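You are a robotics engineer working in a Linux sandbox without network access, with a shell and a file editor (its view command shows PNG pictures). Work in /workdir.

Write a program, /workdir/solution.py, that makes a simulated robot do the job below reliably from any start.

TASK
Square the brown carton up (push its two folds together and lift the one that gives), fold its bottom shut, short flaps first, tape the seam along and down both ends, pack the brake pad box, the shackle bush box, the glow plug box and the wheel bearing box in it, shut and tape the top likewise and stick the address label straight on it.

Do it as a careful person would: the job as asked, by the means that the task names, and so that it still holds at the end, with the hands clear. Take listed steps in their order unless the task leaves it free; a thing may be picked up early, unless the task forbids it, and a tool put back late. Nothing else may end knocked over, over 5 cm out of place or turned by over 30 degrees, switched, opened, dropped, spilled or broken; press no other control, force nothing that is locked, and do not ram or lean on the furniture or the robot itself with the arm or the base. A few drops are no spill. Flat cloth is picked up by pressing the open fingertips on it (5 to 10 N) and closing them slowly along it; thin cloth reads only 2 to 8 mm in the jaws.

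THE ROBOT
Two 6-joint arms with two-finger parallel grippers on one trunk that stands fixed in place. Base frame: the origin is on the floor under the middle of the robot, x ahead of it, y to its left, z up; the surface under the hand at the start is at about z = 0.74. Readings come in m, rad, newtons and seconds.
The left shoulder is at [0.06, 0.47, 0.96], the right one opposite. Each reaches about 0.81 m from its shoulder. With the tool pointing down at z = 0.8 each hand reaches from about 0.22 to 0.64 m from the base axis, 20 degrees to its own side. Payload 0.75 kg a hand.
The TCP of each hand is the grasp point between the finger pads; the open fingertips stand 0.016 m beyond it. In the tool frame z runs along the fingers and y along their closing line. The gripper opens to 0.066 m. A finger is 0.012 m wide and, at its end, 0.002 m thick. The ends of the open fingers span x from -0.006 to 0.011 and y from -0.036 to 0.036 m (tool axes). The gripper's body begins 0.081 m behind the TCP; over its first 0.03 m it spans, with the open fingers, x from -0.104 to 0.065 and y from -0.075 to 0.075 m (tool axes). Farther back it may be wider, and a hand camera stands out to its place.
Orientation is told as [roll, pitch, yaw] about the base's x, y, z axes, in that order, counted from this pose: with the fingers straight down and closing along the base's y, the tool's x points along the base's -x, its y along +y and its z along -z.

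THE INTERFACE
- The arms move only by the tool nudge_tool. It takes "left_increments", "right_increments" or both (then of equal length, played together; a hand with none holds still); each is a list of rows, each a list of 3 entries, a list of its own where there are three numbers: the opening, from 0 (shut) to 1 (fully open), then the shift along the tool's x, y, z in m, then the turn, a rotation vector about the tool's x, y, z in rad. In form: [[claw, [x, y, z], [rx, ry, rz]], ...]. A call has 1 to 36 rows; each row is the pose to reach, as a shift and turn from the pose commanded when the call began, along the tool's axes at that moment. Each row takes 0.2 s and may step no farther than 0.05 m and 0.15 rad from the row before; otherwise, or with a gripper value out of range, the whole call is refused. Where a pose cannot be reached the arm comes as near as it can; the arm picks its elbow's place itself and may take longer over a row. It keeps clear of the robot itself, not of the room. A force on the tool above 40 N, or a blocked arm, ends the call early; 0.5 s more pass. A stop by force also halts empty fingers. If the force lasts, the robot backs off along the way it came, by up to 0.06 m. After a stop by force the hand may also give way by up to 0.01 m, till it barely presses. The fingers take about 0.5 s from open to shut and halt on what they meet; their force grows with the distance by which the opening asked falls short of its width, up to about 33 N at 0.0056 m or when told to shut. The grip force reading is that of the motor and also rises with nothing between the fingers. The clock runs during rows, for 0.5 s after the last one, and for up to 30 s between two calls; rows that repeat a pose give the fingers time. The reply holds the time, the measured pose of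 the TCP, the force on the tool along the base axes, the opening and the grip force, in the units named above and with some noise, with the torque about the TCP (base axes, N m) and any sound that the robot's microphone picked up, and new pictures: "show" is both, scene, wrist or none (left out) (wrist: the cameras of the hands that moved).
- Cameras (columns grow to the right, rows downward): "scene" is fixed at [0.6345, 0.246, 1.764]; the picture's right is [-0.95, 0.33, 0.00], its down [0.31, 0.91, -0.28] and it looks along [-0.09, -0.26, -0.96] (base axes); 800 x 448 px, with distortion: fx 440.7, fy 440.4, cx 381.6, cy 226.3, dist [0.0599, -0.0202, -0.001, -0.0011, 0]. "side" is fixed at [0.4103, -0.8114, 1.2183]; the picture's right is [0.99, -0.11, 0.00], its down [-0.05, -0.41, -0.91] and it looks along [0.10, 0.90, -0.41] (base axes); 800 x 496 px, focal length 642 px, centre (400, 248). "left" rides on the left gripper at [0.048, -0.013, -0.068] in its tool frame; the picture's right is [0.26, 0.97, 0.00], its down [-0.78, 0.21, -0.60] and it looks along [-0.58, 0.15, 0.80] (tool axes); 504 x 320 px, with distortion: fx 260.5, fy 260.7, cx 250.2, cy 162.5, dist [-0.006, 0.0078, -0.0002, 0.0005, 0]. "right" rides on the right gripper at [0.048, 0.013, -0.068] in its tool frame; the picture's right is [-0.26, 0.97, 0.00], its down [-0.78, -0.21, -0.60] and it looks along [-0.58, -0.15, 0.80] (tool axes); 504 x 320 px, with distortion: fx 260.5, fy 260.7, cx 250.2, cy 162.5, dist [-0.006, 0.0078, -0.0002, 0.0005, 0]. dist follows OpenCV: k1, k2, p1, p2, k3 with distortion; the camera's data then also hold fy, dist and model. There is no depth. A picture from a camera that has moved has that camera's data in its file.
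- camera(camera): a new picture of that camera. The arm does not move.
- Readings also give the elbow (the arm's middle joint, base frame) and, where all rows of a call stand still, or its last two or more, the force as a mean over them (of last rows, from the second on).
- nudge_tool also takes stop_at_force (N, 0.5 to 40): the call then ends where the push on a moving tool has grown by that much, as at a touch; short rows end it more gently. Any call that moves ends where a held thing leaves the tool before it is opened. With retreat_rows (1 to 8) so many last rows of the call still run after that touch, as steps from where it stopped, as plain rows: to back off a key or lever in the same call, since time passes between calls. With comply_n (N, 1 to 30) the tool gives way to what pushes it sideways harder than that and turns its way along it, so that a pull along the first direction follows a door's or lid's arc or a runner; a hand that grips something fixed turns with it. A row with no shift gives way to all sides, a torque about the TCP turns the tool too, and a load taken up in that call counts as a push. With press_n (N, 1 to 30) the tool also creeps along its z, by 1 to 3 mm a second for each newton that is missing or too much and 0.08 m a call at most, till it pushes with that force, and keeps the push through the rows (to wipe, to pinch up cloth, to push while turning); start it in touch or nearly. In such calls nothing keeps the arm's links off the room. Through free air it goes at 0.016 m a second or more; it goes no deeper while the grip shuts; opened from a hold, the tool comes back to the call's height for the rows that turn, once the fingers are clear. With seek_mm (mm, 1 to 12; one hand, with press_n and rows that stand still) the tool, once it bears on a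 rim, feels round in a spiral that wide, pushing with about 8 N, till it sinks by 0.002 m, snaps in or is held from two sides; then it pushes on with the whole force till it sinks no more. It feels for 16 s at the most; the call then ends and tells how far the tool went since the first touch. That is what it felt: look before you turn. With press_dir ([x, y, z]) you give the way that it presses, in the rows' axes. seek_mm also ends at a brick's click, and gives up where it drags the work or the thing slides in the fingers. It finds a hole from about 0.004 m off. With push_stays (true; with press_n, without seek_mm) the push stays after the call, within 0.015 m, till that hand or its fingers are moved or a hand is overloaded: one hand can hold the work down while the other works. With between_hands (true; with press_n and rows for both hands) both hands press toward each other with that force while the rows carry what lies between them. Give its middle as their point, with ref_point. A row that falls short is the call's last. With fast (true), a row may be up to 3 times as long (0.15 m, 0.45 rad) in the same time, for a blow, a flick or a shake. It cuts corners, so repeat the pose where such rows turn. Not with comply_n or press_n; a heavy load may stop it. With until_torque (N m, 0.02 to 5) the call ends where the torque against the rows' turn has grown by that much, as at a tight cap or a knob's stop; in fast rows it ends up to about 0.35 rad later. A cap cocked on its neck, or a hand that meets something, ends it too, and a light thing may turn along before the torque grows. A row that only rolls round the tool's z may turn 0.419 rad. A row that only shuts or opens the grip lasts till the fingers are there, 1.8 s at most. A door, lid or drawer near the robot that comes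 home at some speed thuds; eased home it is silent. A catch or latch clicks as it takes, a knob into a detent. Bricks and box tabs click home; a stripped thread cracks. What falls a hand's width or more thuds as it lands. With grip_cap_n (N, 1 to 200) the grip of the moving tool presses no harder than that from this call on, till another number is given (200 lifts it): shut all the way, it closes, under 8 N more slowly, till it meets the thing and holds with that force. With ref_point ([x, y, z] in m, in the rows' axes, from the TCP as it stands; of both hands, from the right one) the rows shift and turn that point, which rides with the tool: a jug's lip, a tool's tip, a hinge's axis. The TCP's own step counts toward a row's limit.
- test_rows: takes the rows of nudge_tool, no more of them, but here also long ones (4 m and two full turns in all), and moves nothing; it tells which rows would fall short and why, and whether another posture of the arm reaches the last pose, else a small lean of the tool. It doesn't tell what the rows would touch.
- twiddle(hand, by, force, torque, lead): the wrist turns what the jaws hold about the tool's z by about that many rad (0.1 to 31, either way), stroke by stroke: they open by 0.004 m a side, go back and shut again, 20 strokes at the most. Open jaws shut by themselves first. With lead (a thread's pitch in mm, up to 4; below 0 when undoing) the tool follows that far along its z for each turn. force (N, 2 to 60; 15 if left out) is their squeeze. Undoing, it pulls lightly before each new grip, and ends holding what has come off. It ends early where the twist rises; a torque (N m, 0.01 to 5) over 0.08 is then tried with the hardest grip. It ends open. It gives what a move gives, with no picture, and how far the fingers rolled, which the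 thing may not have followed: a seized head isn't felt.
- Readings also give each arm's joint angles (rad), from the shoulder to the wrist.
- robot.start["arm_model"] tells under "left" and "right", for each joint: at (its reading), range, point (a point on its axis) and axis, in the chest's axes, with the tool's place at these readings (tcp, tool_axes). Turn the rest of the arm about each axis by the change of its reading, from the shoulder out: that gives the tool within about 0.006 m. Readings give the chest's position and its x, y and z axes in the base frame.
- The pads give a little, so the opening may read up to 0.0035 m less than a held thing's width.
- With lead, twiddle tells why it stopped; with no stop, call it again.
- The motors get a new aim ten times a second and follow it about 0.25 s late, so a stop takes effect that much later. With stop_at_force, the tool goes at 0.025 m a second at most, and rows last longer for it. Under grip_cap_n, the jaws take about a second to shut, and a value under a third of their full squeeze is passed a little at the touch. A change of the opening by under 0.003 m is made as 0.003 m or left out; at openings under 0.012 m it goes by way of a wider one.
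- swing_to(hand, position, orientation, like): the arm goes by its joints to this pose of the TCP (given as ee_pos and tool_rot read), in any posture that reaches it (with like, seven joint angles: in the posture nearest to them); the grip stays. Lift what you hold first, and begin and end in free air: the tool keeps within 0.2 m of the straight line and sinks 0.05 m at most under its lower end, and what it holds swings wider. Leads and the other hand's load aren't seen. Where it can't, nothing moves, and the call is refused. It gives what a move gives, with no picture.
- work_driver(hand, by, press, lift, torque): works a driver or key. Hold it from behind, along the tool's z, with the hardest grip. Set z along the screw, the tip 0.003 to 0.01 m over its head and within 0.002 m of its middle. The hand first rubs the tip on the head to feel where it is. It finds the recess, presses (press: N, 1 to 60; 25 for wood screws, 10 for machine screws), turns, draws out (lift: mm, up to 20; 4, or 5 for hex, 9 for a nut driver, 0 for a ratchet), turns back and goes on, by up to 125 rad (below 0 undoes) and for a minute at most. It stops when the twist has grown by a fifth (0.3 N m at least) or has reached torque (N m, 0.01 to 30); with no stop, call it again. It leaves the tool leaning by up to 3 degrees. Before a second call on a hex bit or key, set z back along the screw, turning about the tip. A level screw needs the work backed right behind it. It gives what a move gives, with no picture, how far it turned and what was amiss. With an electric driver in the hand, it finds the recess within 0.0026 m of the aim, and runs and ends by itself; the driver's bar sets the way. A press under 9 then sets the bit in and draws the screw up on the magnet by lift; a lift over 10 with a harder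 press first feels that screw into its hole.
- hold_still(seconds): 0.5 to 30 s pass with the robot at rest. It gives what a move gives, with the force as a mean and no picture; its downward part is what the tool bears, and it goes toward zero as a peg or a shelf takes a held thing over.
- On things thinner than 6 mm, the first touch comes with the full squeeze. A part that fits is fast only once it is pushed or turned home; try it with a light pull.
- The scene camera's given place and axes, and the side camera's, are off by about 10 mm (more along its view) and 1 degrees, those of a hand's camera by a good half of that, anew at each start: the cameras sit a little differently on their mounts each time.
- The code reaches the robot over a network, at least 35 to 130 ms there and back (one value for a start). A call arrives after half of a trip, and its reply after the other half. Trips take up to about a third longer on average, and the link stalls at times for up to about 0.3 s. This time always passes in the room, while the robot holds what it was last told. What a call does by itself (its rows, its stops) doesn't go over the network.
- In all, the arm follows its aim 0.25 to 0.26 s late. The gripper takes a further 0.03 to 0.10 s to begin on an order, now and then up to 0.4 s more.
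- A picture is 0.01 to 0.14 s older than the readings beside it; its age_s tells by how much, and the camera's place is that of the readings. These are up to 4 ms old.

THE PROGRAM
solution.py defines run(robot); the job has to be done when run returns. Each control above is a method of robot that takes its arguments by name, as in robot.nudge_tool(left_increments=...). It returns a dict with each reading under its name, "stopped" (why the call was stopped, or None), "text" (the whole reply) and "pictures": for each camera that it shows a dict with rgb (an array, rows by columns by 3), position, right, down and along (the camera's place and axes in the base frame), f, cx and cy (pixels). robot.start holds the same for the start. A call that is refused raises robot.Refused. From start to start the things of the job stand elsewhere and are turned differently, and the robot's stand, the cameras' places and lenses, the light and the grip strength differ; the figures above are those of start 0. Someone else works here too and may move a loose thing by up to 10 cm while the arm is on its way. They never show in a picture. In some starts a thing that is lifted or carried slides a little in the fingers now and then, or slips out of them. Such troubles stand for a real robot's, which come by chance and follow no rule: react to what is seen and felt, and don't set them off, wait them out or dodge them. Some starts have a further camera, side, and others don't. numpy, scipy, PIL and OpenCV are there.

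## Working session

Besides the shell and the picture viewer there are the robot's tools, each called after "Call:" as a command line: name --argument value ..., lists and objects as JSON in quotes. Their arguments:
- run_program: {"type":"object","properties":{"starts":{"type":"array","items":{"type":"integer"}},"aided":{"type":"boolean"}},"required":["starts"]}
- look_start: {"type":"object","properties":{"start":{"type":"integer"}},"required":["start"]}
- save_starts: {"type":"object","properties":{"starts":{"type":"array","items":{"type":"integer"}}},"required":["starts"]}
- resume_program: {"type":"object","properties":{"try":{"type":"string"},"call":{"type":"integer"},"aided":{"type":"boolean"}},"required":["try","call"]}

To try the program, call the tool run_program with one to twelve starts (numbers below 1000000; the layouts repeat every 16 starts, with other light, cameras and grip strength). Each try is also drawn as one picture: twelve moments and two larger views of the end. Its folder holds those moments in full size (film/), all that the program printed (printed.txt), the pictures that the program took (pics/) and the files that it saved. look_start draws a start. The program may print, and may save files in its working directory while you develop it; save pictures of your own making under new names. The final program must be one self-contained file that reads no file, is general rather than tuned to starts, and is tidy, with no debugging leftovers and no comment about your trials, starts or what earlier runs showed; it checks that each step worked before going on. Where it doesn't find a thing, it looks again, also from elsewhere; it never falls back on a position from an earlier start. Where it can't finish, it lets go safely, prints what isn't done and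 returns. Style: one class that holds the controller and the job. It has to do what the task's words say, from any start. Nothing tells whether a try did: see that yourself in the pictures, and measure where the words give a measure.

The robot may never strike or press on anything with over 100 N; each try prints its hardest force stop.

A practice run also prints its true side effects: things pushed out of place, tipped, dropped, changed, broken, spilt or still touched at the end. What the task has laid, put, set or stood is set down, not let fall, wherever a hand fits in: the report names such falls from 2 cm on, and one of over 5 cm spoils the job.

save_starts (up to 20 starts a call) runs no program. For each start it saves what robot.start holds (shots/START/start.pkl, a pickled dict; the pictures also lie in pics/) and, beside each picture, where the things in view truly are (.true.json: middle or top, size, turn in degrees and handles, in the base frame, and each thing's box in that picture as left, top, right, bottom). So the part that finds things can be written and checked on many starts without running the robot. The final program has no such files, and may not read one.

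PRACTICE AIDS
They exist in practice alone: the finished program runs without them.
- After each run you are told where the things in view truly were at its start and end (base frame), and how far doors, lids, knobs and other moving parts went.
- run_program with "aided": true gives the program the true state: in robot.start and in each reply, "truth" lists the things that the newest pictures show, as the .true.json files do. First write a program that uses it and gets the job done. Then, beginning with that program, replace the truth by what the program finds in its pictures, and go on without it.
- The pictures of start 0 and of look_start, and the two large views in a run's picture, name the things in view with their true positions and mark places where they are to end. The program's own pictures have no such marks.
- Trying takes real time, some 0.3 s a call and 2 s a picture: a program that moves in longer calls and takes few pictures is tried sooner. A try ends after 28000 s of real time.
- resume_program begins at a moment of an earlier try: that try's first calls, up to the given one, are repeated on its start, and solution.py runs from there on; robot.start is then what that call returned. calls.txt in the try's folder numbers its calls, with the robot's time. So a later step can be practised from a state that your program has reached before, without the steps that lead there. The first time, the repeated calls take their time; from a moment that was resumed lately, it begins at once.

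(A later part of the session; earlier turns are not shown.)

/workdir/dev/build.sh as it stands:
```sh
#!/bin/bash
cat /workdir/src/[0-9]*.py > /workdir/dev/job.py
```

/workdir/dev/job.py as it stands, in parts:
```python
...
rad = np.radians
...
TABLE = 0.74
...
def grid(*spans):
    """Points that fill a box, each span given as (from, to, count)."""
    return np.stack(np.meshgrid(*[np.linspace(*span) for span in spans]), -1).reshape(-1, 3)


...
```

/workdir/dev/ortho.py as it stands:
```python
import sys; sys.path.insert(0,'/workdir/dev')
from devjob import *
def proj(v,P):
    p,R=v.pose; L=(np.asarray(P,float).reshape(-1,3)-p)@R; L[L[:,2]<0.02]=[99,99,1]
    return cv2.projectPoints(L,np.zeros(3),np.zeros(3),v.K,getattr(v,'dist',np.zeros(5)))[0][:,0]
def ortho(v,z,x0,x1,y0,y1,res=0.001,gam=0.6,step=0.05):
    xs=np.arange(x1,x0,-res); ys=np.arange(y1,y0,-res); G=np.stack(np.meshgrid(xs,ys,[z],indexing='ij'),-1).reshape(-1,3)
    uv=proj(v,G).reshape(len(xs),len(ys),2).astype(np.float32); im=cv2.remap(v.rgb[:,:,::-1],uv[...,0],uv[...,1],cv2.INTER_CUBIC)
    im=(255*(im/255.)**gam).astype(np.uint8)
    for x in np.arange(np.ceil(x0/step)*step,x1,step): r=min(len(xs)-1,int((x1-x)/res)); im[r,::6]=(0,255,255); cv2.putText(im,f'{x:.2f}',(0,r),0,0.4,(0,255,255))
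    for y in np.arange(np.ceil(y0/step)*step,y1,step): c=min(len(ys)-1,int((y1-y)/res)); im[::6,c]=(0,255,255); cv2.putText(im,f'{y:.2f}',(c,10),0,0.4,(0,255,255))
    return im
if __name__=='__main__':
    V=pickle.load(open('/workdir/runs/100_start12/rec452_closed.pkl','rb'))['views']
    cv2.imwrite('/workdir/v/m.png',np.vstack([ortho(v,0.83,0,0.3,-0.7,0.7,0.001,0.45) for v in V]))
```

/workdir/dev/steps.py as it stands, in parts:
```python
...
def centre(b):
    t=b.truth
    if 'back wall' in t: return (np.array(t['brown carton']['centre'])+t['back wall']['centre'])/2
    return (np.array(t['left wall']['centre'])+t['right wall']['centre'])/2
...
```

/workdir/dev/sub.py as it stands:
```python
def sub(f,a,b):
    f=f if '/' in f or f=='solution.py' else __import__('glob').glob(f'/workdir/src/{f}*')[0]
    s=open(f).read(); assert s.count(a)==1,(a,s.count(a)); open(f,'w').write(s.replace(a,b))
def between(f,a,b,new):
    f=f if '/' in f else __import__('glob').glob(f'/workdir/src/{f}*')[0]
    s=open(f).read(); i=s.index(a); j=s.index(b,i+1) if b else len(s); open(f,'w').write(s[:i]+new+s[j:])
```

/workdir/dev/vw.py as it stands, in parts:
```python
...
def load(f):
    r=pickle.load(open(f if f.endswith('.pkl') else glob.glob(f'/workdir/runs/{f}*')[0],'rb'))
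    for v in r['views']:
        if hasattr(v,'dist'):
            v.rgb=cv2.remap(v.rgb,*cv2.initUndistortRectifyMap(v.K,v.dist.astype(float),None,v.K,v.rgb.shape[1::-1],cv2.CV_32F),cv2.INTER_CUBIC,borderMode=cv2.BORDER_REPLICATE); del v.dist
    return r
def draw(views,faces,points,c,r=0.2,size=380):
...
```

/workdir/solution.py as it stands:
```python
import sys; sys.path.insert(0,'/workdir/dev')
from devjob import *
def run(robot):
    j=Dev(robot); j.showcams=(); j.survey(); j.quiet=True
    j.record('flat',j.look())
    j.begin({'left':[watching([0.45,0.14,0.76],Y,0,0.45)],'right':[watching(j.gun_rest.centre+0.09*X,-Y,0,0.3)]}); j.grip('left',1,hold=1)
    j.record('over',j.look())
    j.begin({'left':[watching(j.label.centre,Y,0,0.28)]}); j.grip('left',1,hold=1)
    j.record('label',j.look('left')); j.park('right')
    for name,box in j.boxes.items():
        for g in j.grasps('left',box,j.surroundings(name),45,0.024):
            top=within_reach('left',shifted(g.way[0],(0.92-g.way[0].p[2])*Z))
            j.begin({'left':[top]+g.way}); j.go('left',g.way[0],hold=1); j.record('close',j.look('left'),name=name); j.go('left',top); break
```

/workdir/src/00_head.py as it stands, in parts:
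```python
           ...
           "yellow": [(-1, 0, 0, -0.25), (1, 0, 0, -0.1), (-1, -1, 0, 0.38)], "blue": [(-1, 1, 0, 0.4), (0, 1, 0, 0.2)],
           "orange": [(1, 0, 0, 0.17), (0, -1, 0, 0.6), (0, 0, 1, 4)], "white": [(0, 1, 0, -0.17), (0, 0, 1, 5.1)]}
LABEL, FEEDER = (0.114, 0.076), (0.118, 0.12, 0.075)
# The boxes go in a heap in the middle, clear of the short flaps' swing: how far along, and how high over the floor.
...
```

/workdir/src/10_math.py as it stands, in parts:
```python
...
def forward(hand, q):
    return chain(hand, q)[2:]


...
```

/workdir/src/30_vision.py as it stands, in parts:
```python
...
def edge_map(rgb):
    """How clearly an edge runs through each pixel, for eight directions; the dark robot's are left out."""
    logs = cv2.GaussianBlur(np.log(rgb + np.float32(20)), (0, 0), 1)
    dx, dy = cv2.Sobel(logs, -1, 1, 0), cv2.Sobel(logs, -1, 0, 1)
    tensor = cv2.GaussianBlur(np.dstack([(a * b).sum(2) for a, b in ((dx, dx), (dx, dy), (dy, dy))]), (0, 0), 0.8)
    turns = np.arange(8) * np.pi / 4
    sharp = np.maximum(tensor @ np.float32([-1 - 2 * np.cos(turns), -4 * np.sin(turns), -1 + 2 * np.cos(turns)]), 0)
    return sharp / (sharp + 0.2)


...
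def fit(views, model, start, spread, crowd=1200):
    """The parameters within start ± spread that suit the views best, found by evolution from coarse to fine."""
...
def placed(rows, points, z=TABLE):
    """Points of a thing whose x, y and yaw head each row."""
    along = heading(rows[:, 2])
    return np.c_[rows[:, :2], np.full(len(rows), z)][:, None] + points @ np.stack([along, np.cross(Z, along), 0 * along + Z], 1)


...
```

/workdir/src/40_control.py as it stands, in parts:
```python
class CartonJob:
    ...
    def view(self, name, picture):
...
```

Call:
run_program --starts '[40,41,42,43,44,45,46,47]' --aided true

```text
start 40: the program ran to its end; ended at 106 s after 69 calls; force stops 0; side effects: none; picture: runs/124_start40/film.png
truly, at the start (base frame, m): brake pad box middle [0.615, 0.171, 0.759], turned 21.0 degrees; brown carton inside top [0.329, -0.089, 0.818], turned -71.0 degrees; shackle bush box middle [0.407, 0.132, 0.76], turned 67.0 degrees; glow plug box middle [0.31, 0.138, 0.752], turned -104.0 degrees; wheel bearing box middle [0.501, 0.084, 0.751], turned -86.0 degrees; address label middle [0.409, 0.285, 0.815], turned -90.0 degrees; label feeder middle [0.435, 0.285, 0.777], turned -90.0 degrees; brown carton front bottom flap middle [0.287, -0.103, 0.742], turned to 0.0 degrees (shut 90.0, open 0.0); brown carton left bottom flap middle [0.279, -0.069, 0.748], turned to 0.0 degrees (shut 90.0, open 0.0); brown carton left wall middle [0.359, -0.041, 0.748], turned to 2.0 degrees (shut 90.0, open 0.0); brown carton back bottom flap middle [0.336, -0.245, 0.751], turned to 0.0 degrees (shut 90.0, open 0.0); brown carton back wall middle [0.42, -0.216, 0.751], turned to 178.0 degrees (shut 90.0, open 0.0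); brown carton right bottom flap middle [0.351, -0.277, 0.744], turned to -0.0 degrees (shut 90.0, open 0.0); brown carton left top flap middle [0.44, -0.013, 0.748], turned to 0.0 degrees (shut 90.0, open 0.0); brown carton front top flap middle [0.455, -0.045, 0.742], turned to 0.0 degrees (shut 90.0, open 0.0); brown carton right wall middle [0.432, -0.249, 0.744], turned to 2.0 degrees (shut 90.0, open 0.0)
truly, at the end (base frame, m): brake pad box middle [0.615, 0.171, 0.759], turned 21.0 degrees; brown carton inside top [0.329, -0.089, 0.818], turned -71.0 degrees; shackle bush box middle [0.407, 0.132, 0.76], turned 67.0 degrees; glow plug box middle [0.31, 0.138, 0.752], turned -104.0 degrees; wheel bearing box middle [0.501, 0.084, 0.751], turned -86.0 degrees; address label middle [0.409, 0.285, 0.815], turned -90.0 degrees; brown carton left top flap middle [0.44, -0.013, 0.748], turned to 0.0 degrees (shut 90.0, open 0.0); brown carton front top flap middle [0.455, -0.045, 0.742], turned to 0.0 degrees (shut 90.0, open 0.0); label feeder middle [0.435, 0.285, 0.777], turned -90.0 degrees; brown carton left wall middle [0.359, -0.041, 0.748], turned to 2.0 degrees (shut 90.0, open 0.0); leaflet middle [0.699, -0.114, 0.873], turned -88.0 degrees; brown carton back top flap middle [0.504, -0.187, 0.751], turned to 0.0 degrees (shut 90.0, open 0.0); brown carton left bottom flap middle [0.279, -0.069, 0.748], turned to 0.0 degrees (shut 90.0, open 0.0); brown carton front bottom flap middle [0.287, -0.103, 0.742], turned to 0.0 degrees (shut 90.0, open 0.0); brown carton right top flap middle [0.512, -0.221, 0.744], turned to -0.0 degrees (shut 90.0, open 0.0); brown carton back wall middle [0.42, -0.216, 0.751], turned to 178.0 degrees (shut 90.0, open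 0.0)
truly, parts that move: brown carton front bottom flap turns from 90 (shut) to 0 (open) degrees: 0 at the start, 0 to 0 on the way, 0 at the end; brown carton left bottom flap turns from 90 (shut) to 0 (open) degrees: 0 at the start, 0 to 0 on the way, 0 at the end; brown carton left wall turns from 90 (shut) to 0 (open) degrees: 2 at the start, 2 to 2 on the way, 2 at the end; brown carton back bottom flap turns from 90 (shut) to 0 (open) degrees: 0 at the start, 0 to 0 on the way, 0 at the end; brown carton back wall turns from 90 (shut) to 0 (open) degrees: 178 at the start, 178 to 178 on the way, 178 at the end; brown carton right bottom flap turns from 90 (shut) to 0 (open) degrees: -0 at the start, -0 to -0 on the way, -0 at the end; brown carton left top flap turns from 90 (shut) to 0 (open) degrees: 0 at the start, 0 to 0 on the way, 0 at the end; brown carton front top flap turns from 90 (shut) to 0 (open) degrees: 0 at the start, 0 to 0 on the way, 0 at the end

start 41: the program ran to its end; ended at 119 s after 70 calls; force stops 0; side effects: none; picture: runs/124_start41/film.png
truly, at the start (base frame, m): brown carton middle [0.392, -0.118, 0.742], turned -92.0 degrees; brake pad box middle [0.341, 0.061, 0.759], turned 0.0 degrees; brown carton inside top [0.348, -0.117, 0.818], turned -92.0 degrees; shackle bush box middle [0.467, 0.051, 0.76], turned 166.0 degrees; glow plug box middle [0.479, 0.233, 0.752], turned 91.0 degrees; wheel bearing box middle [0.565, 0.058, 0.751], turned -85.0 degrees; address label middle [0.334, 0.188, 0.815], turned -89.0 degrees; brown carton left wall middle [0.393, -0.083, 0.748], turned to 2.0 degrees (shut 90.0, open 0.0); brown carton left bottom flap middle [0.308, -0.081, 0.748], turned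 to 0.0 degrees (shut 90.0, open 0.0); brown carton front bottom flap middle [0.304, -0.116, 0.742], turned to 0.0 degrees (shut 90.0, open 0.0); brown carton left top flap middle [0.478, -0.086, 0.748], turned to 0.0 degrees (shut 90.0, open 0.0); brown carton front top flap middle [0.481, -0.121, 0.742], turned to 0.0 degrees (shut 90.0, open 0.0); brown carton back wall middle [0.388, -0.268, 0.751], turned to 178.0 degrees (shut 90.0, open 0.0); label feeder middle [0.36, 0.188, 0.777], turned -89.0 degrees; brown carton back bottom flap middle [0.299, -0.266, 0.751], turned to 0.0 degrees (shut 90.0, open 0.0); brown carton back top flap middle [0.477, -0.271, 0.751], turned to 0.0 degrees (shut 90.0, open 0.0)
truly, at the end (base frame, m): brown carton middle [0.392, -0.118, 0.742], turned -92.0 degrees; brake pad box middle [0.341, 0.061, 0.759], turned 0.0 degrees; brown carton inside top [0.348, -0.117, 0.818], turned -92.0 degrees; shackle bush box middle [0.467, 0.051, 0.76], turned 166.0 degrees; glow plug box middle [0.479, 0.233, 0.752], turned 91.0 degrees; wheel bearing box middle [0.565, 0.058, 0.751], turned -85.0 degrees; address label middle [0.334, 0.188, 0.815], turned -89.0 degrees; brown carton left top flap middle [0.478, -0.086, 0.748], turned to 0.0 degrees (shut 90.0, open 0.0); brown carton front top flap middle [0.481, -0.121, 0.742], turned to 0.0 degrees (shut 90.0, open 0.0); brown carton left wall middle [0.393, -0.083, 0.748], turned to 2.0 degrees (shut 90.0, open 0.0); label feeder middle [0.36, 0.188, 0.777], turned -89.0 degrees; leaflet middle [0.77, -0.155, 0.873], turned -86.0 degrees; brown carton left bottom flap middle [0.308, -0.081, 0.748], turned to 0.0 degrees (shut 90.0, open 0.0); brown carton front bottom flap middle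 [0.304, -0.116, 0.742], turned to 0.0 degrees (shut 90.0, open 0.0); brown carton back top flap middle [0.477, -0.271, 0.751], turned to 0.0 degrees (shut 90.0, open 0.0); red tape gun middle [0.459, -0.481, 0.769], turned 2.0 degrees
truly, parts that move: brown carton left wall turns from 90 (shut) to 0 (open) degrees: 2 at the start, 2 to 2 on the way, 2 at the end; brown carton left bottom flap turns from 90 (shut) to 0 (open) degrees: 0 at the start, 0 to 0 on the way, 0 at the end; brown carton front bottom flap turns from 90 (shut) to 0 (open) degrees: 0 at the start, 0 to 0 on the way, 0 at the end; brown carton left top flap turns from 90 (shut) to 0 (open) degrees: 0 at the start, 0 to 0 on the way, 0 at the end; brown carton front top flap turns from 90 (shut) to 0 (open) degrees: 0 at the start, 0 to 0 on the way, 0 at the end; brown carton back wall turns from 90 (shut) to 0 (open) degrees: 178 at the start, 178 to 178 on the way, 178 at the end; brown carton back bottom flap turns from 90 (shut) to 0 (open) degrees: 0 at the start, 0 to 0 on the way, 0 at the end; brown carton back top flap turns from 90 (shut) to 0 (open) degrees: 0 at the start, 0 to 0 on the way, 0 at the end

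start 42: the program ran to its end; ended at 111 s after 68 calls; force stops 0; side effects: none; picture: runs/124_start42/film.png
truly, at the start (base frame, m): brown carton middle [0.44, -0.091, 0.742], turned -68.0 degrees; brake pad box middle [0.333, 0.115, 0.759], turned 71.0 degrees; brown carton inside top [0.398, -0.107, 0.818], turned -68.0 degrees; shackle bush box middle [0.611, 0.13, 0.76], turned -37.0 degrees; glow plug box middle [0.433, 0.106, 0.752], turned -90.0 degrees; wheel bearing box middle [0.635, 0.244, 0.751], turned 97.0 degrees; address label middle [0.404, 0.259, 0.815], turned -97.0 degrees; brown carton left bottom flap middle [0.348, -0.09, 0.748], turned to 0.0 degrees (shut 90.0, open 0.0); brown carton front bottom flap middle [0.357, -0.124, 0.742], turned to 0.0 degrees (shut 90.0, open 0.0); brown carton left wall middle [0.427, -0.058, 0.748], turned to 2.0 degrees (shut 90.0, open 0.0); brown carton back bottom flap middle [0.413, -0.263, 0.751], turned to 0.0 degrees (shut 90.0, open 0.0); brown carton back wall middle [0.496, -0.23, 0.751], turned to 178.0 degrees (shut 90.0, open 0.0); brown carton right bottom flap middle [0.43, -0.294, 0.744], turned to -0.0 degrees (shut 90.0, open 0.0); brown carton left top flap middle [0.505, -0.026, 0.748], turned to 0.0 degrees (shut 90.0, open 0.0); brown carton front top flap middle [0.522, -0.057, 0.742], turned to 0.0 degrees (shut 90.0, open 0.0); brown carton right wall middle [0.509, -0.262, 0.744], turned to 2.0 degrees (shut 90.0, open 0.0)
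truly, at the end (base frame, m): brown carton middle [0.44, -0.091, 0.742], turned -68.0 degrees; brake pad box middle [0.333, 0.115, 0.759], turned 71.0 degrees; brown carton inside top [0.398, -0.107, 0.818], turned -68.0 degrees; shackle bush box middle [0.611, 0.13, 0.76], turned -37.0 degrees; glow plug box middle [0.433, 0.106, 0.752], turned -90.0 degrees; wheel bearing box middle [0.635, 0.244, 0.751], turned 97.0 degrees; address label middle [0.404, 0.259, 0.815], turned -97.0 degrees; label feeder middle [0.43, 0.256, 0.777], turned -97.0 degrees; brown carton left top flap middle [0.505, -0.026, 0.748], turned to 0.0 degrees (shut 90.0, open 0.0); leaflet middle [0.786, -0.051, 0.873], turned -87.0 degrees; brown carton front top flap middle [0.522, -0.057, 0.742], turned to 0.0 degrees (shut 90.0, open 0.0); red tape gun middle [0.459, -0.431, 0.769], turned 2.0 degrees; seventeen millimetre socket middle [0.317, -0.529, 0.76], turned -90.0 degrees; brown carton left wall middle [0.427, -0.058, 0.748], turned to 2.0 degrees (shut 90.0, open 0.0); brown carton right bottom flap middle [0.43, -0.294, 0.744], turned to -0.0 degrees (shut 90.0, open 0.0); brown carton back bottom flap middle [0.413, -0.263, 0.751], turned to 0.0 degrees (shut 90.0, open 0.0)
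truly, parts that move: brown carton left bottom flap turns from 90 (shut) to 0 (open) degrees: 0 at the start, 0 to 0 on the way, 0 at the end; brown carton front bottom flap turns from 90 (shut) to 0 (open) degrees: 0 at the start, 0 to 0 on the way, 0 at the end; brown carton left wall turns from 90 (shut) to 0 (open) degrees: 2 at the start, 2 to 2 on the way, 2 at the end; brown carton back bottom flap turns from 90 (shut) to 0 (open) degrees: 0 at the start, 0 to 0 on the way, 0 at the end; brown carton back wall turns from 90 (shut) to 0 (open) degrees: 178 at the start, 178 to 178 on the way, 178 at the end; brown carton right bottom flap turns from 90 (shut) to 0 (open) degrees: -0 at the start, -0 to -0 on the way, -0 at the end; brown carton left top flap turns from 90 (shut) to 0 (open) degrees: 0 at the start, 0 to 0 on the way, 0 at the end; brown carton front top flap turns from 90 (shut) to 0 (open) degrees: 0 at the start, 0 to 0 on the way, 0 at the end

start 43: the program ran to its end; ended at 112 s after 70 calls; force stops 0; side effects: none; picture: runs/124_start43/film.png
truly, at the start (base frame, m): brown carton middle [0.42, -0.2, 0.742], turned -121.0 degrees; brake pad box middle [0.254, 0.094, 0.759], turned 94.0 degrees; brown carton inside top [0.382, -0.177, 0.818], turned -121.0 degrees; shackle bush box middle [0.588, 0.167, 0.76], turned 123.0 degrees; glow plug box middle [0.345, 0.042, 0.752], turned 115.0 degrees; wheel bearing box middle [0.454, -0.005, 0.751], turned -84.0 degrees; address label middle [0.341, 0.179, 0.815], turned -85.0 degrees; label feeder middle [0.366, 0.181, 0.777], turned -85.0 degrees; brown carton left bottom flap middle [0.365, -0.126, 0.748], turned to 0.0 degrees (shut 90.0, open 0.0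); brown carton front bottom flap middle [0.344, -0.155, 0.742], turned to 0.0 degrees (shut 90.0, open 0.0); brown carton left wall middle [0.438, -0.17, 0.748], turned to 2.0 degrees (shut 90.0, open 0.0); brown carton back bottom flap middle [0.268, -0.284, 0.751], turned to 0.0 degrees (shut 90.0, open 0.0); brown carton back wall middle [0.344, -0.329, 0.751], turned to 178.0 degrees (shut 90.0, open 0.0); brown carton left top flap middle [0.511, -0.213, 0.748], turned to 0.0 degrees (shut 90.0, open 0.0); brown carton front top flap middle [0.497, -0.245, 0.742], turned to 0.0 degrees (shut 90.0, open 0.0); brown carton right bottom flap middle [0.253, -0.316, 0.744], turned to -0.0 degrees (shut 90.0, open 0.0)
truly, at the end (base frame, m): brown carton middle [0.42, -0.2, 0.742], turned -121.0 degrees; brake pad box middle [0.254, 0.094, 0.759], turned 94.0 degrees; brown carton inside top [0.382, -0.177, 0.818], turned -121.0 degrees; shackle bush box middle [0.588, 0.167, 0.76], turned 123.0 degrees; glow plug box middle [0.345, 0.042, 0.752], turned 115.0 degrees; wheel bearing box middle [0.454, -0.005, 0.751], turned -84.0 degrees; address label middle [0.341, 0.179, 0.815], turned -85.0 degrees; brown carton left bottom flap middle [0.365, -0.126, 0.748], turned to 0.0 degrees (shut 90.0, open 0.0); brown carton left wall middle [0.438, -0.17, 0.748], turned to 2.0 degrees (shut 90.0, open 0.0); label feeder middle [0.366, 0.181, 0.777], turned -85.0 degrees; brown carton front bottom flap middle [0.344, -0.155, 0.742], turned to 0.0 degrees (shut 90.0, open 0.0); brown carton left top flap middle [0.511, -0.213, 0.748], turned to 0.0 degrees (shut 90.0, open 0.0); brown carton front top flap middle [0.497, -0.245, 0.742], turned to 0.0 degrees (shut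 90.0, open 0.0); leaflet middle [0.721, -0.16, 0.873], turned -80.0 degrees; brown carton back top flap middle [0.421, -0.374, 0.751], turned to 0.0 degrees (shut 90.0, open 0.0); brown carton back bottom flap middle [0.268, -0.284, 0.751], turned to 0.0 degrees (shut 90.0, open 0.0)
truly, parts that move: brown carton left bottom flap turns from 90 (shut) to 0 (open) degrees: 0 at the start, 0 to 0 on the way, 0 at the end; brown carton front bottom flap turns from 90 (shut) to 0 (open) degrees: 0 at the start, 0 to 0 on the way, 0 at the end; brown carton left wall turns from 90 (shut) to 0 (open) degrees: 2 at the start, 2 to 2 on the way, 2 at the end; brown carton back bottom flap turns from 90 (shut) to 0 (open) degrees: 0 at the start, 0 to 0 on the way, 0 at the end; brown carton back wall turns from 90 (shut) to 0 (open) degrees: 178 at the start, 178 to 178 on the way, 178 at the end; brown carton left top flap turns from 90 (shut) to 0 (open) degrees: 0 at the start, 0 to 0 on the way, 0 at the end; brown carton front top flap turns from 90 (shut) to 0 (open) degrees: 0 at the start, 0 to 0 on the way, 0 at the end; brown carton right bottom flap turns from 90 (shut) to 0 (open) degrees: -0 at the start, -0 to -0 on the way, -0 at the end

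start 44: the program ran to its end; ended at 104 s after 68 calls; force stops 0; side effects: none; picture: runs/124_start44/film.png
truly, at the start (base frame, m): brown carton middle [0.455, -0.025, 0.742], turned -90.0 degrees; brake pad box middle [0.33, 0.177, 0.759], turned -94.0 degrees; brown carton inside top [0.41, -0.025, 0.818], turned -90.0 degrees; shackle bush box middle [0.678, 0.224, 0.76], turned 68.0 degrees; glow plug box middle [0.415, 0.177, 0.752], turned -91.0 degrees; wheel bearing box middle [0.542, 0.268, 0.751], turned 94.0 degrees; address label middle [0.39, 0.317, 0.815], turned -90.0 degrees; label feeder middle [0.416, 0.317, 0.777], turned -90.0 degrees; brown carton left bottom flap middle [0.37, 0.01, 0.748], turned to 0.0 degrees (shut 90.0, open 0.0); brown carton front bottom flap middle [0.366, -0.025, 0.742], turned to 0.0 degrees (shut 90.0, open 0.0); brown carton back bottom flap middle [0.366, -0.175, 0.751], turned to 0.0 degrees (shut 90.0, open 0.0); brown carton left wall middle [0.455, 0.01, 0.748], turned to 2.0 degrees (shut 90.0, open 0.0); brown carton right bottom flap middle [0.37, -0.21, 0.744], turned to -0.0 degrees (shut 90.0, open 0.0); brown carton back wall middle [0.455, -0.175, 0.751], turned to 178.0 degrees (shut 90.0, open 0.0); brown carton right wall middle [0.455, -0.21, 0.744], turned to 2.0 degrees (shut 90.0, open 0.0); brown carton left top flap middle [0.54, 0.01, 0.748], turned to 0.0 degrees (shut 90.0, open 0.0)
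truly, at the end (base frame, m): brown carton middle [0.455, -0.025, 0.742], turned -90.0 degrees; brake pad box middle [0.33, 0.177, 0.759], turned -94.0 degrees; brown carton inside top [0.41, -0.025, 0.818], turned -90.0 degrees; shackle bush box middle [0.678, 0.224, 0.76], turned 68.0 degrees; glow plug box middle [0.47, 0.184, 0.752], turned -92.0 degrees; wheel bearing box middle [0.542, 0.268, 0.751], turned 94.0 degrees; address label middle [0.39, 0.317, 0.815], turned -90.0 degrees; label feeder middle [0.416, 0.317, 0.777], turned -90.0 degrees; brown carton left top flap middle [0.54, 0.01, 0.748], turned to 0.0 degrees (shut 90.0, open 0.0); brown carton left wall middle [0.455, 0.01, 0.748], turned to 2.0 degrees (shut 90.0, open 0.0); brown carton front top flap middle [0.544, -0.025, 0.742], turned to 0.0 degrees (shut 90.0, open 0.0); brown carton left bottom flap middle [0.37, 0.01, 0.748], turned to 0.0 degrees (shut 90.0, open 0.0); red tape gun middle [0.459, -0.381, 0.769], turned 2.0 degrees; seventeen millimetre socket middle [0.317, -0.479, 0.76], turned -90.0 degrees; brown carton front bottom flap middle [0.366, -0.025, 0.742], turned to 0.0 degrees (shut 90.0, open 0.0); fifteen millimetre socket middle [0.317, -0.535, 0.76], turned -90.0 degrees
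truly, parts that move: brown carton left bottom flap turns from 90 (shut) to 0 (open) degrees: 0 at the start, 0 to 0 on the way, 0 at the end; brown carton front bottom flap turns from 90 (shut) to 0 (open) degrees: 0 at the start, 0 to 0 on the way, 0 at the end; brown carton back bottom flap turns from 90 (shut) to 0 (open) degrees: 0 at the start, 0 to 0 on the way, 0 at the end; brown carton left wall turns from 90 (shut) to 0 (open) degrees: 2 at the start, 2 to 2 on the way, 2 at the end; brown carton right bottom flap turns from 90 (shut) to 0 (open) degrees: -0 at the start, -0 to -0 on the way, -0 at the end; brown carton back wall turns from 90 (shut) to 0 (open) degrees: 178 at the start, 178 to 178 on the way, 178 at the end; brown carton right wall turns from 90 (shut) to 0 (open) degrees: 2 at the start, 2 to 2 on the way, 2 at the end; brown carton left top flap turns from 90 (shut) to 0 (open) degrees: 0 at the start, 0 to 0 on the way, 0 at the end

start 45: the program ran to its end; ended at 103 s after 68 calls; force stops 0; side effects: none; picture: runs/124_start45/film.png
truly, at the start (base frame, m): brown carton middle [0.384, -0.105, 0.742], turned -81.0 degrees; brake pad box middle [0.354, 0.115, 0.759], turned 11.0 degrees; brown carton inside top [0.34, -0.112, 0.818], turned -81.0 degrees; shackle bush box middle [0.56, 0.237, 0.76], turned -19.0 degrees; glow plug box middle [0.675, 0.184, 0.752], turned -95.0 degrees; wheel bearing box middle [0.476, 0.106, 0.751], turned -146.0 degrees; address label middle [0.328, 0.272, 0.815], turned -111.0 degrees; label feeder middle [0.352, 0.263, 0.777], turned -111.0 degrees; brown carton left bottom flap middle [0.295, -0.084, 0.748], turned to 0.0 degrees (shut 90.0, open 0.0);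 brown carton left wall middle [0.379, -0.071, 0.748], turned to 2.0 degrees (shut 90.0, open 0.0); brown carton front bottom flap middle [0.296, -0.119, 0.742], turned to 0.0 degrees (shut 90.0, open 0.0); brown carton left top flap middle [0.463, -0.058, 0.748], turned to 0.0 degrees (shut 90.0, open 0.0); brown carton front top flap middle [0.472, -0.092, 0.742], turned to 0.0 degrees (shut 90.0, open 0.0); brown carton back bottom flap middle [0.319, -0.267, 0.751], turned to 0.0 degrees (shut 90.0, open 0.0); brown carton back wall middle [0.407, -0.254, 0.751], turned to 178.0 degrees (shut 90.0, open 0.0); brown carton right bottom flap middle [0.329, -0.301, 0.744], turned to -0.0 degrees (shut 90.0, open 0.0)
truly, at the end (base frame, m): brown carton middle [0.384, -0.105, 0.742], turned -81.0 degrees; brake pad box middle [0.354, 0.115, 0.759], turned 11.0 degrees; brown carton inside top [0.34, -0.112, 0.818], turned -81.0 degrees; shackle bush box middle [0.56, 0.237, 0.76], turned -19.0 degrees; glow plug box middle [0.675, 0.184, 0.752], turned -95.0 degrees; wheel bearing box middle [0.476, 0.106, 0.751], turned -146.0 degrees; address label middle [0.328, 0.272, 0.815], turned -111.0 degrees; brown carton left top flap middle [0.463, -0.058, 0.748], turned to 0.0 degrees (shut 90.0, open 0.0); label feeder middle [0.352, 0.263, 0.777], turned -111.0 degrees; brown carton left wall middle [0.379, -0.071, 0.748], turned to 2.0 degrees (shut 90.0, open 0.0); brown carton front top flap middle [0.472, -0.092, 0.742], turned to 0.0 degrees (shut 90.0, open 0.0); brown carton left bottom flap middle [0.295, -0.084, 0.748], turned to 0.0 degrees (shut 90.0, open 0.0); brown carton front bottom flap middle [0.296, -0.119, 0.742], turned to 0.0 degrees (shut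 90.0, open 0.0); red tape gun middle [0.459, -0.431, 0.769], turned 2.0 degrees; brown carton back top flap middle [0.495, -0.24, 0.751], turned to 0.0 degrees (shut 90.0, open 0.0); seventeen millimetre socket middle [0.317, -0.529, 0.76], turned -90.0 degrees
truly, parts that move: brown carton left bottom flap turns from 90 (shut) to 0 (open) degrees: 0 at the start, 0 to 0 on the way, 0 at the end; brown carton left wall turns from 90 (shut) to 0 (open) degrees: 2 at the start, 2 to 2 on the way, 2 at the end; brown carton front bottom flap turns from 90 (shut) to 0 (open) degrees: 0 at the start, 0 to 0 on the way, 0 at the end; brown carton left top flap turns from 90 (shut) to 0 (open) degrees: 0 at the start, 0 to 0 on the way, 0 at the end; brown carton front top flap turns from 90 (shut) to 0 (open) degrees: 0 at the start, 0 to 0 on the way, 0 at the end; brown carton back bottom flap turns from 90 (shut) to 0 (open) degrees: 0 at the start, 0 to 0 on the way, 0 at the end; brown carton back wall turns from 90 (shut) to 0 (open) degrees: 178 at the start, 178 to 178 on the way, 178 at the end; brown carton right bottom flap turns from 90 (shut) to 0 (open) degrees: -0 at the start, -0 to -0 on the way, -0 at the end

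start 46: the program ran to its end; ended at 116 s after 70 calls; force stops 0; side effects: none; picture: runs/124_start46/film.png
truly, at the start (base frame, m): brown carton middle [0.47, -0.059, 0.742], turned -86.0 degrees; brake pad box middle [0.408, 0.119, 0.759], turned -162.0 degrees; brown carton inside top [0.425, -0.062, 0.818], turned -86.0 degrees; shackle bush box middle [0.544, 0.29, 0.76], turned 110.0 degrees; glow plug box middle [0.61, 0.189, 0.752], turned 166.0 degrees; wheel bearing box middle [0.556, 0.106, 0.751], turned -83.0 degrees; address label middle [0.362, 0.27, 0.815], turned -79.0 degrees; label feeder middle [0.388, 0.276, 0.777], turned -79.0 degrees; brown carton left bottom flap middle [0.383, -0.029, 0.748], turned to 0.0 degrees (shut 90.0, open 0.0); brown carton front bottom flap middle [0.381, -0.064, 0.742], turned to 0.0 degrees (shut 90.0, open 0.0); brown carton left wall middle [0.467, -0.024, 0.748], turned to 2.0 degrees (shut 90.0, open 0.0); brown carton back bottom flap middle [0.391, -0.214, 0.751], turned to 0.0 degrees (shut 90.0, open 0.0); brown carton back wall middle [0.479, -0.208, 0.751], turned to 178.0 degrees (shut 90.0, open 0.0); brown carton left top flap middle [0.552, -0.018, 0.748], turned to 0.0 degrees (shut 90.0, open 0.0); brown carton front top flap middle [0.558, -0.053, 0.742], turned to 0.0 degrees (shut 90.0, open 0.0); brown carton back top flap middle [0.568, -0.203, 0.751], turned to 0.0 degrees (shut 90.0, open 0.0)
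truly, at the end (base frame, m): brown carton middle [0.47, -0.059, 0.742], turned -86.0 degrees; brake pad box middle [0.408, 0.119, 0.759], turned -162.0 degrees; brown carton inside top [0.425, -0.062, 0.818], turned -86.0 degrees; shackle bush box middle [0.544, 0.29, 0.76], turned 110.0 degrees; glow plug box middle [0.61, 0.189, 0.752], turned 166.0 degrees; wheel bearing box middle [0.556, 0.106, 0.751], turned -83.0 degrees; address label middle [0.362, 0.27, 0.815], turned -79.0 degrees; brown carton left top flap middle [0.552, -0.018, 0.748], turned to 0.0 degrees (shut 90.0, open 0.0); brown carton left wall middle [0.467, -0.024, 0.748], turned to 2.0 degrees (shut 90.0, open 0.0); brown carton front top flap middle [0.558, -0.053, 0.742], turned to 0.0 degrees (shut 90.0, open 0.0); label feeder middle [0.388, 0.276, 0.777], turned -79.0 degrees; brown carton left bottom flap middle [0.383, -0.029, 0.748], turned to 0.0 degrees (shut 90.0, open 0.0); brown carton front bottom flap middle [0.381, -0.064, 0.742], turned to 0.0 degrees (shut 90.0, open 0.0); leaflet middle [0.778, -0.119, 0.873], turned -105.0 degrees; brown carton back top flap middle [0.568, -0.203, 0.751], turned to 0.0 degrees (shut 90.0, open 0.0); brown carton back wall middle [0.479, -0.208, 0.751], turned to 178.0 degrees (shut 90.0, open 0.0)
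truly, parts that move: brown carton left bottom flap turns from 90 (shut) to 0 (open) degrees: 0 at the start, 0 to 0 on the way, 0 at the end; brown carton front bottom flap turns from 90 (shut) to 0 (open) degrees: 0 at the start, 0 to 0 on the way, 0 at the end; brown carton left wall turns from 90 (shut) to 0 (open) degrees: 2 at the start, 2 to 2 on the way, 2 at the end; brown carton back bottom flap turns from 90 (shut) to 0 (open) degrees: 0 at the start, 0 to 0 on the way, 0 at the end; brown carton back wall turns from 90 (shut) to 0 (open) degrees: 178 at the start, 178 to 178 on the way, 178 at the end; brown carton left top flap turns from 90 (shut) to 0 (open) degrees: 0 at the start, 0 to 0 on the way, 0 at the end; brown carton front top flap turns from 90 (shut) to 0 (open) degrees: 0 at the start, 0 to 0 on the way, 0 at the end; brown carton back top flap turns from 90 (shut) to 0 (open) degrees: 0 at the start, 0 to 0 on the way, 0 at the end

start 47: the program ran to its end; ended at 107 s after 68 calls; force stops 0; side effects: none; picture: runs/124_start47/film.png
truly, at the start (base frame, m): brown carton middle [0.405, -0.125, 0.742], turned -90.0 degrees; brake pad box middle [0.296, 0.049, 0.759], turned 74.0 degrees; brown carton inside top [0.36, -0.125, 0.818], turned -90.0 degrees; shackle bush box middle [0.527, 0.168, 0.76], turned -37.0 degrees; glow plug box middle [0.577, 0.08, 0.752], turned -12.0 degrees; wheel bearing box middle [0.436, 0.042, 0.751], turned -44.0 degrees; address label middle [0.34, 0.217, 0.815], turned -90.0 degrees; label feeder middle [0.366, 0.217, 0.777], turned -90.0 degrees; brown carton left bottom flap middle [0.32, -0.09, 0.748], turned to 0.0 degrees (shut 90.0, open 0.0); brown carton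 front bottom flap middle [0.316, -0.125, 0.742], turned to 0.0 degrees (shut 90.0, open 0.0); brown carton left wall middle [0.405, -0.09, 0.748], turned to 2.0 degrees (shut 90.0, open 0.0); brown carton back bottom flap middle [0.316, -0.275, 0.751], turned to 0.0 degrees (shut 90.0, open 0.0); brown carton left top flap middle [0.49, -0.09, 0.748], turned to 0.0 degrees (shut 90.0, open 0.0); brown carton back wall middle [0.405, -0.275, 0.751], turned to 178.0 degrees (shut 90.0, open 0.0); brown carton front top flap middle [0.494, -0.125, 0.742], turned to 0.0 degrees (shut 90.0, open 0.0); brown carton right bottom flap middle [0.32, -0.31, 0.744], turned to -0.0 degrees (shut 90.0, open 0.0)
truly, at the end (base frame, m): brown carton middle [0.405, -0.125, 0.742], turned -90.0 degrees; brake pad box middle [0.296, 0.049, 0.759], turned 74.0 degrees; brown carton inside top [0.36, -0.125, 0.818], turned -90.0 degrees; shackle bush box middle [0.527, 0.168, 0.76], turned -37.0 degrees; glow plug box middle [0.577, 0.08, 0.752], turned -12.0 degrees; wheel bearing box middle [0.436, 0.042, 0.751], turned -44.0 degrees; address label middle [0.34, 0.217, 0.815], turned -90.0 degrees; brown carton left wall middle [0.405, -0.09, 0.748], turned to 2.0 degrees (shut 90.0, open 0.0); brown carton left top flap middle [0.49, -0.09, 0.748], turned to 0.0 degrees (shut 90.0, open 0.0); label feeder middle [0.366, 0.217, 0.777], turned -90.0 degrees; brown carton left bottom flap middle [0.32, -0.09, 0.748], turned to 0.0 degrees (shut 90.0, open 0.0); brown carton front top flap middle [0.494, -0.125, 0.742], turned to 0.0 degrees (shut 90.0, open 0.0); brown carton front bottom flap middle [0.316, -0.125, 0.742], turned to 0.0 degrees (shut 90.0, open 0.0); brown carton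 back wall middle [0.405, -0.275, 0.751], turned to 178.0 degrees (shut 90.0, open 0.0); brown carton back top flap middle [0.494, -0.275, 0.751], turned to 0.0 degrees (shut 90.0, open 0.0); leaflet middle [0.724, -0.175, 0.873], turned -90.0 degrees
truly, parts that move: brown carton left bottom flap turns from 90 (shut) to 0 (open) degrees: 0 at the start, 0 to 0 on the way, 0 at the end; brown carton front bottom flap turns from 90 (shut) to 0 (open) degrees: 0 at the start, 0 to 0 on the way, 0 at the end; brown carton left wall turns from 90 (shut) to 0 (open) degrees: 2 at the start, 2 to 2 on the way, 2 at the end; brown carton back bottom flap turns from 90 (shut) to 0 (open) degrees: 0 at the start, 0 to 0 on the way, 0 at the end; brown carton left top flap turns from 90 (shut) to 0 (open) degrees: 0 at the start, 0 to 0 on the way, 0 at the end; brown carton back wall turns from 90 (shut) to 0 (open) degrees: 178 at the start, 178 to 178 on the way, 178 at the end; brown carton front top flap turns from 90 (shut) to 0 (open) degrees: 0 at the start, 0 to 0 on the way, 0 at the end; brown carton right bottom flap turns from 90 (shut) to 0 (open) degrees: -0 at the start, -0 to -0 on the way, -0 at the end
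```

```bash
cd /workdir; cat > dev/grid.py <<'E'
import sys; sys.path.insert(0,'/workdir/dev')
from vw import *
ims=[]
for f in sys.argv[1:]:
    for g in sorted(glob.glob(f'/workdir/runs/{f}*')):
        ims+=[cv2.resize(v.rgb[:,:,::-1],(480,300),interpolation=cv2.INTER_AREA) for v in load(g)['views']]
ims+=[ims[0]*0]*(-len(ims)%3)
cv2.imwrite('/workdir/v/m.png',np.vstack([np.hstack(ims[i:i+3]) for i in range(0,len(ims),3)]))
E
python3 dev/grid.py '123_start34/rec*flat' '123_start34/rec*over' '123_start34/rec*label' '123_start34/rec*close'
```

```text
(no output)
```

View /workdir/v/m.png

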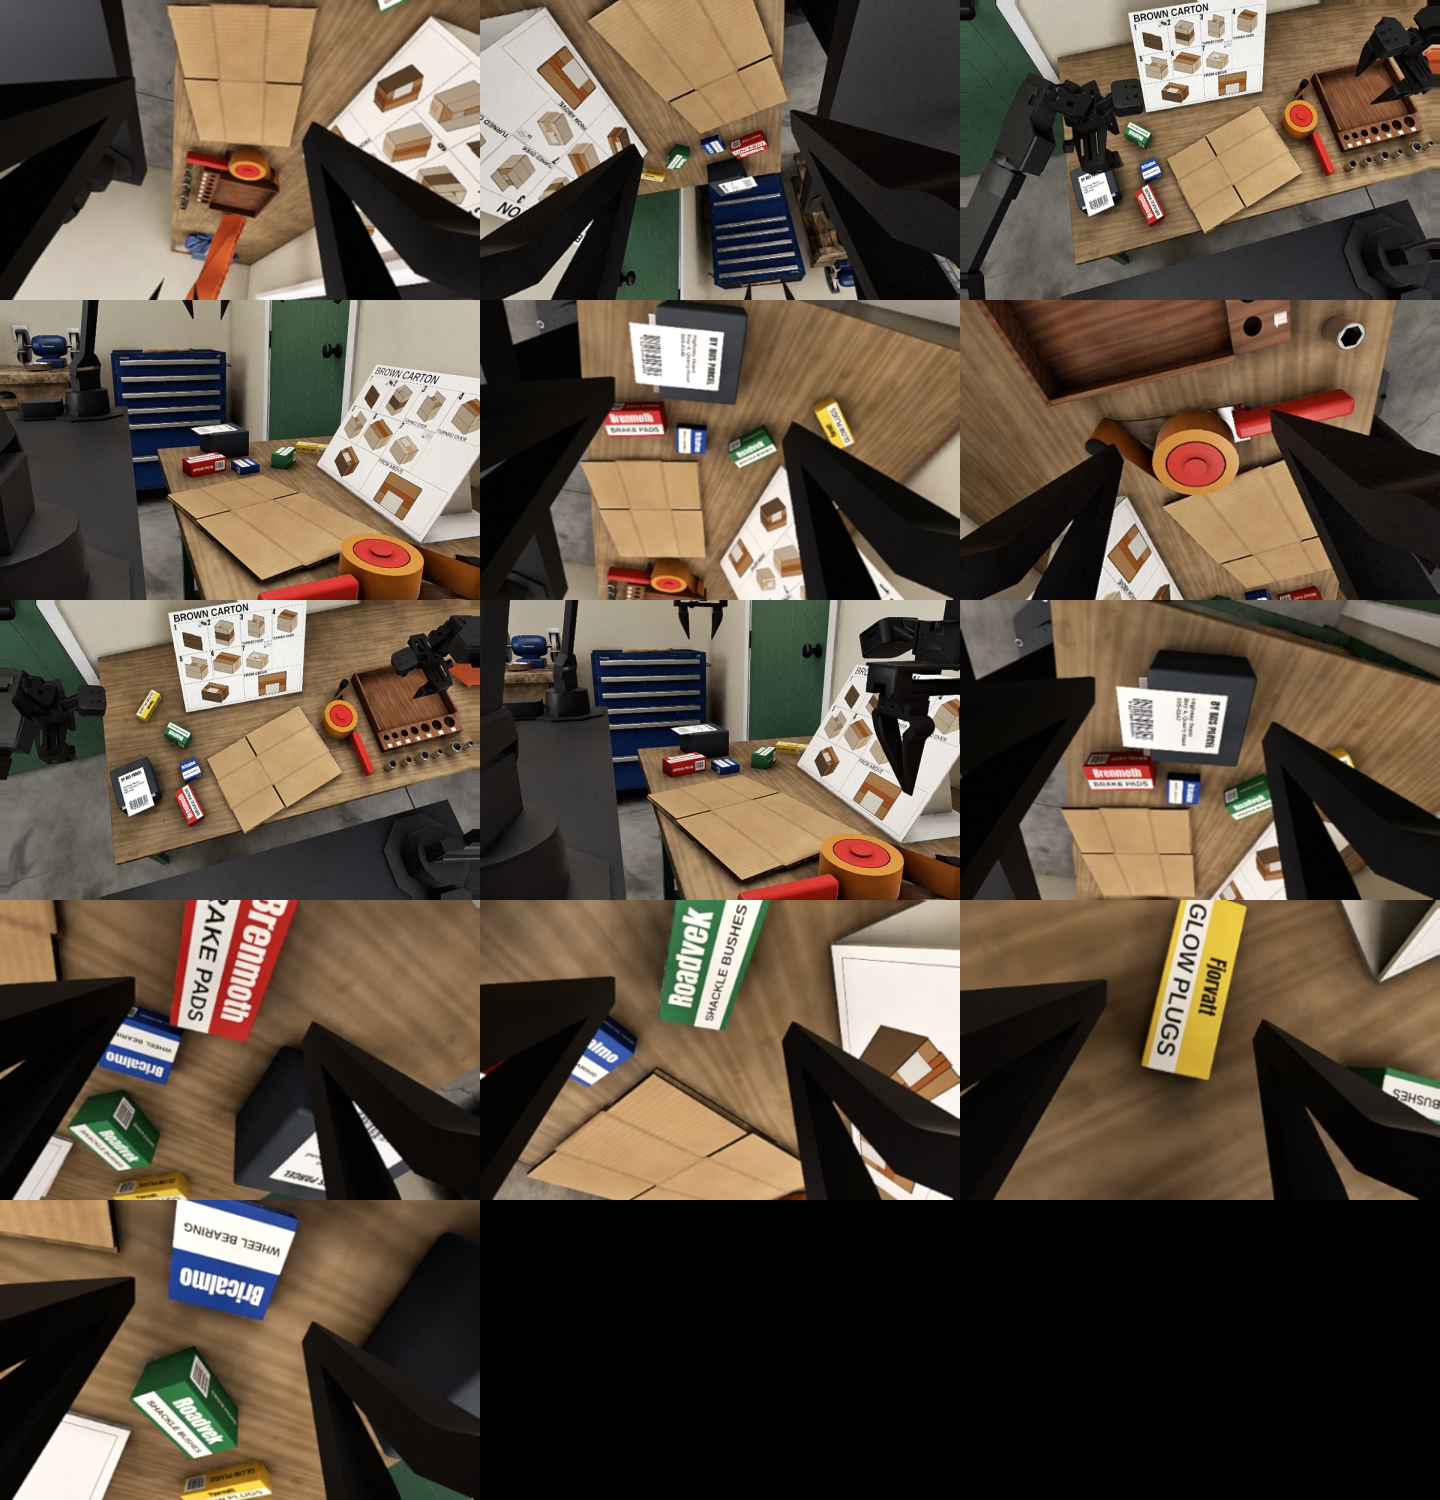

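```bash
cd /workdir && python3 - <<'E'
import sys; sys.path.insert(0,'/workdir/dev')
from vw import *
for f in sorted(glob.glob('runs/124_start44/rec*')):
    r=load(f); t=r['truth'].get('glow plug box'); v=[v for v in r['views'] if v.name=='left'][-1]
    print(f[-20:],r.get('name'),t and t['centre'],forward('left',v.joints)[0])
r=load('123_start34/rec*over'.replace('*','048_')); print(r['truth']['red tape gun']); print(r['truth']['address label']); print(r['truth']['label feeder']); print(r['truth'].keys())
E
cat runs/124_start44/calls.txt | tail -25 | cut -c1-150
```

```text
44/rec038_survey.pkl None [0.415, 0.177, 0.752] [0.376 0.138 1.123]
rt44/rec042_flat.pkl None [0.415, 0.177, 0.752] [0.376 0.138 1.123]
rt44/rec048_over.pkl None [0.415, 0.177, 0.752] [0.446 0.322 1.081]
t44/rec051_label.pkl None [0.415, 0.177, 0.752] [0.386 0.413 0.987]
t44/rec055_close.pkl brake pad box [0.415, 0.177, 0.752] [0.328 0.178 0.845]
t44/rec059_close.pkl shackle bush box [0.415, 0.177, 0.752] [0.655 0.24  0.845]
t44/rec063_close.pkl glow plug box [0.47, 0.184, 0.752] [0.413 0.178 0.821]
t44/rec067_close.pkl wheel bearing box [0.47, 0.184, 0.752] [0.535 0.272 0.821]
{'name': 'red tape gun', 'centre': [0.459, -0.431, 0.769], 'size': [0.307, 0.125, 0.058], 'yaw': 2.0, 'tilt': 0, 'foot_top_z': [0.74, 0.798], 'handles': [[0.366, -0.452, 0.769]]}
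{'name': 'address label', 'centre': [0.413, 0.263, 0.815], 'size': [0.076, 0.114, 0.0], 'yaw': -80.0, 'tilt': 0, 'foot_top_z': [0.814, 0.816]}
{'name': 'label feeder', 'centre': [0.439, 0.267, 0.777], 'size': [0.12, 0.118, 0.075], 'yaw': -80.0, 'tilt': 0, 'foot_top_z': [0.74, 0.815]}
dict_keys(['brown carton', 'brake pad box', 'brown carton inside', 'shackle bush box', 'glow plug box', 'wheel bearing box', 'address label', 'red tape gun', 'call-out tray', 'seventeen millimetre socket', 'fifteen millimetre socket', 'nineteen millimetre socket', 'thirteen millimetre socket', 'label feeder', 'twenty-two millimetre socket', 'brown carton right bottom flap'])
44 70.2 s nudge_tool
45 70.2 s camera
46 70.3 s camera
47 70.3 s camera
48 70.4 s camera
49 72.4 s nudge_tool
50 73.4 s nudge_tool
51 73.4 s camera
52 75.4 s nudge_tool
53 77.4 s nudge_tool
54 78.8 s nudge_tool
55 78.8 s camera
56 80.0 s nudge_tool
57 85.4 s nudge_tool
58 86.8 s nudge_tool
59 86.8 s camera
60 88.2 s nudge_tool
61 93.8 s nudge_tool
62 95.4 s nudge_tool
63 95.4 s camera
64 96.8 s nudge_tool
65 101.0 s nudge_tool
66 102.6 s nudge_tool
67 102.6 s camera
68 104.1 s nudge_tool
```

```bash
cd /workdir && cat >> src/30_vision.py <<'E'


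def disc(centre, radii, heights, count=14):
    return np.array([[centre[0] + r * np.cos(a), centre[1] + r * np.sin(a), z]
                     for r in radii for z in heights for a in np.arange(count) * 2 * np.pi / count + 100 * (r + z)])


def gun_points(face):
    """Coloured points on the tape gun, in its own axes; `face` is the sign of the roll's side that is in view."""
    handle = grid((-0.057, 0.064, 8), (-0.01, 0.01, 2), (-0.014, 0.014, 2))
    return {"red": np.vstack([handle, disc(ROLL, (0.02, 0.033), [0.024 * face])]),
            "orange": disc(ROLL, (0.041, 0.051), [0.024 * face]), "dark": disc(ROLLER, [0.009], (-0.022, 0, 0.022), 6)}


def lying_gun(rows):
    """Rows: x, y and yaw of the handle's middle."""
    return None, {colour: placed(rows, points, TABLE + 0.029) for colour, points in gun_points(1).items()}


def lying_label(rows):
    """Rows: x, y and yaw of the label on its feeder."""
    corner, along, across = np.moveaxis(placed(rows, np.array([[-1, -1, 0], [1, -1, 0], [-1, 1, 0]]) * (*LABEL, 0) / 2, TABLE + FEEDER[2]), 1, 0)
    white = grid((-0.47, 0.47, 9), (-0.46, 0.46, 7), (0, 0, 1)) * (*LABEL, 0)
    dark = np.vstack([grid((-0.028, 0.08, 8), (-0.05, 0.05, 2), (0, 0, 1)), grid((0.065, 0.08, 2), (-0.04, 0.04, 4), (0, 0, 1))])
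    return np.stack([corner, along - corner, across - corner], 1)[:, None], {
        "white": placed(rows, white, TABLE + FEEDER[2]), "dark": placed(rows, dark, TABLE + FEEDER[2])}
E
python3 - <<'E'
import sys; sys.path.insert(0,'dev')
from sub import *
sub('00','''"white": [(0, 1, 0, -0.17), (0, 0, 1, 5.1)]}''','''"white": [(0, 1, 0, -0.17), (0, 0, 1, 5.1)],
           "dark": [(0, 0, -1, -4.5), (0, 1, 0, -0.15), (-1, 0, 0, -0.15)]}''')
sub('00','''LABEL, FEEDER =''','''ROLL, ROLLER = np.array([0.126, 0.026, 0]), np.array([0.235, -0.033, 0])  # of the tape gun, from its handle's middle
LABEL, FEEDER =''')
sub('30','''for eight directions; the dark robot's are left out.''','for eight directions.')
E
bash dev/build.sh; cat > dev/t.py <<'E'
import sys; sys.path.insert(0,'/workdir/dev')
from vw import *
ims=[]
for n in (34,41):
    r=load(glob.glob(f'runs/*start{n}/rec*over*')[0]); t=r['truth']['red tape gun']; hp=np.array(t['handles'][0])
    p,q=fit(r['views'],lying_gun,[0.38,-0.45,0],[0.15,0.2,0.5],3000); print(p-[*hp[:2],rad(2)],q)
    ims.append(draw(r['views'],*lying_gun(p[None]),hp+0.09*X,0.17))
    t=r['truth']['address label']
    p,q=fit(r['views'],lying_label,[0.4,0.24,0],[0.17,0.2,0.7],3000); print(p-[*t['centre'][:2],rad(t['yaw']+90)],q)
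    ims.append(draw(r['views'],*lying_label(p[None]),t['centre'],0.11))
cv2.imwrite('/workdir/v/m.png',np.vstack(ims))
E
python3 dev/t.py
```

```text
[0.001 0.002 0.012] {'red': np.float32(0.8913283), 'orange': np.float32(0.92230034), 'dark': np.float32(0.23433028)}
[ 0.    -0.002 -0.026] {'white': np.float32(0.9673135), 'dark': np.float32(0.9064575), 'edges': np.float64(0.9925133500780379)}
[0.012 0.003 0.027] {'red': np.float32(0.953127), 'orange': np.float32(0.93508494), 'dark': np.float32(0.17978665)}
[-0.     0.004 -0.025] {'white': np.float32(0.96475106), 'dark': np.float32(0.5881619), 'edges': np.float64(0.9532336507524763)}
```

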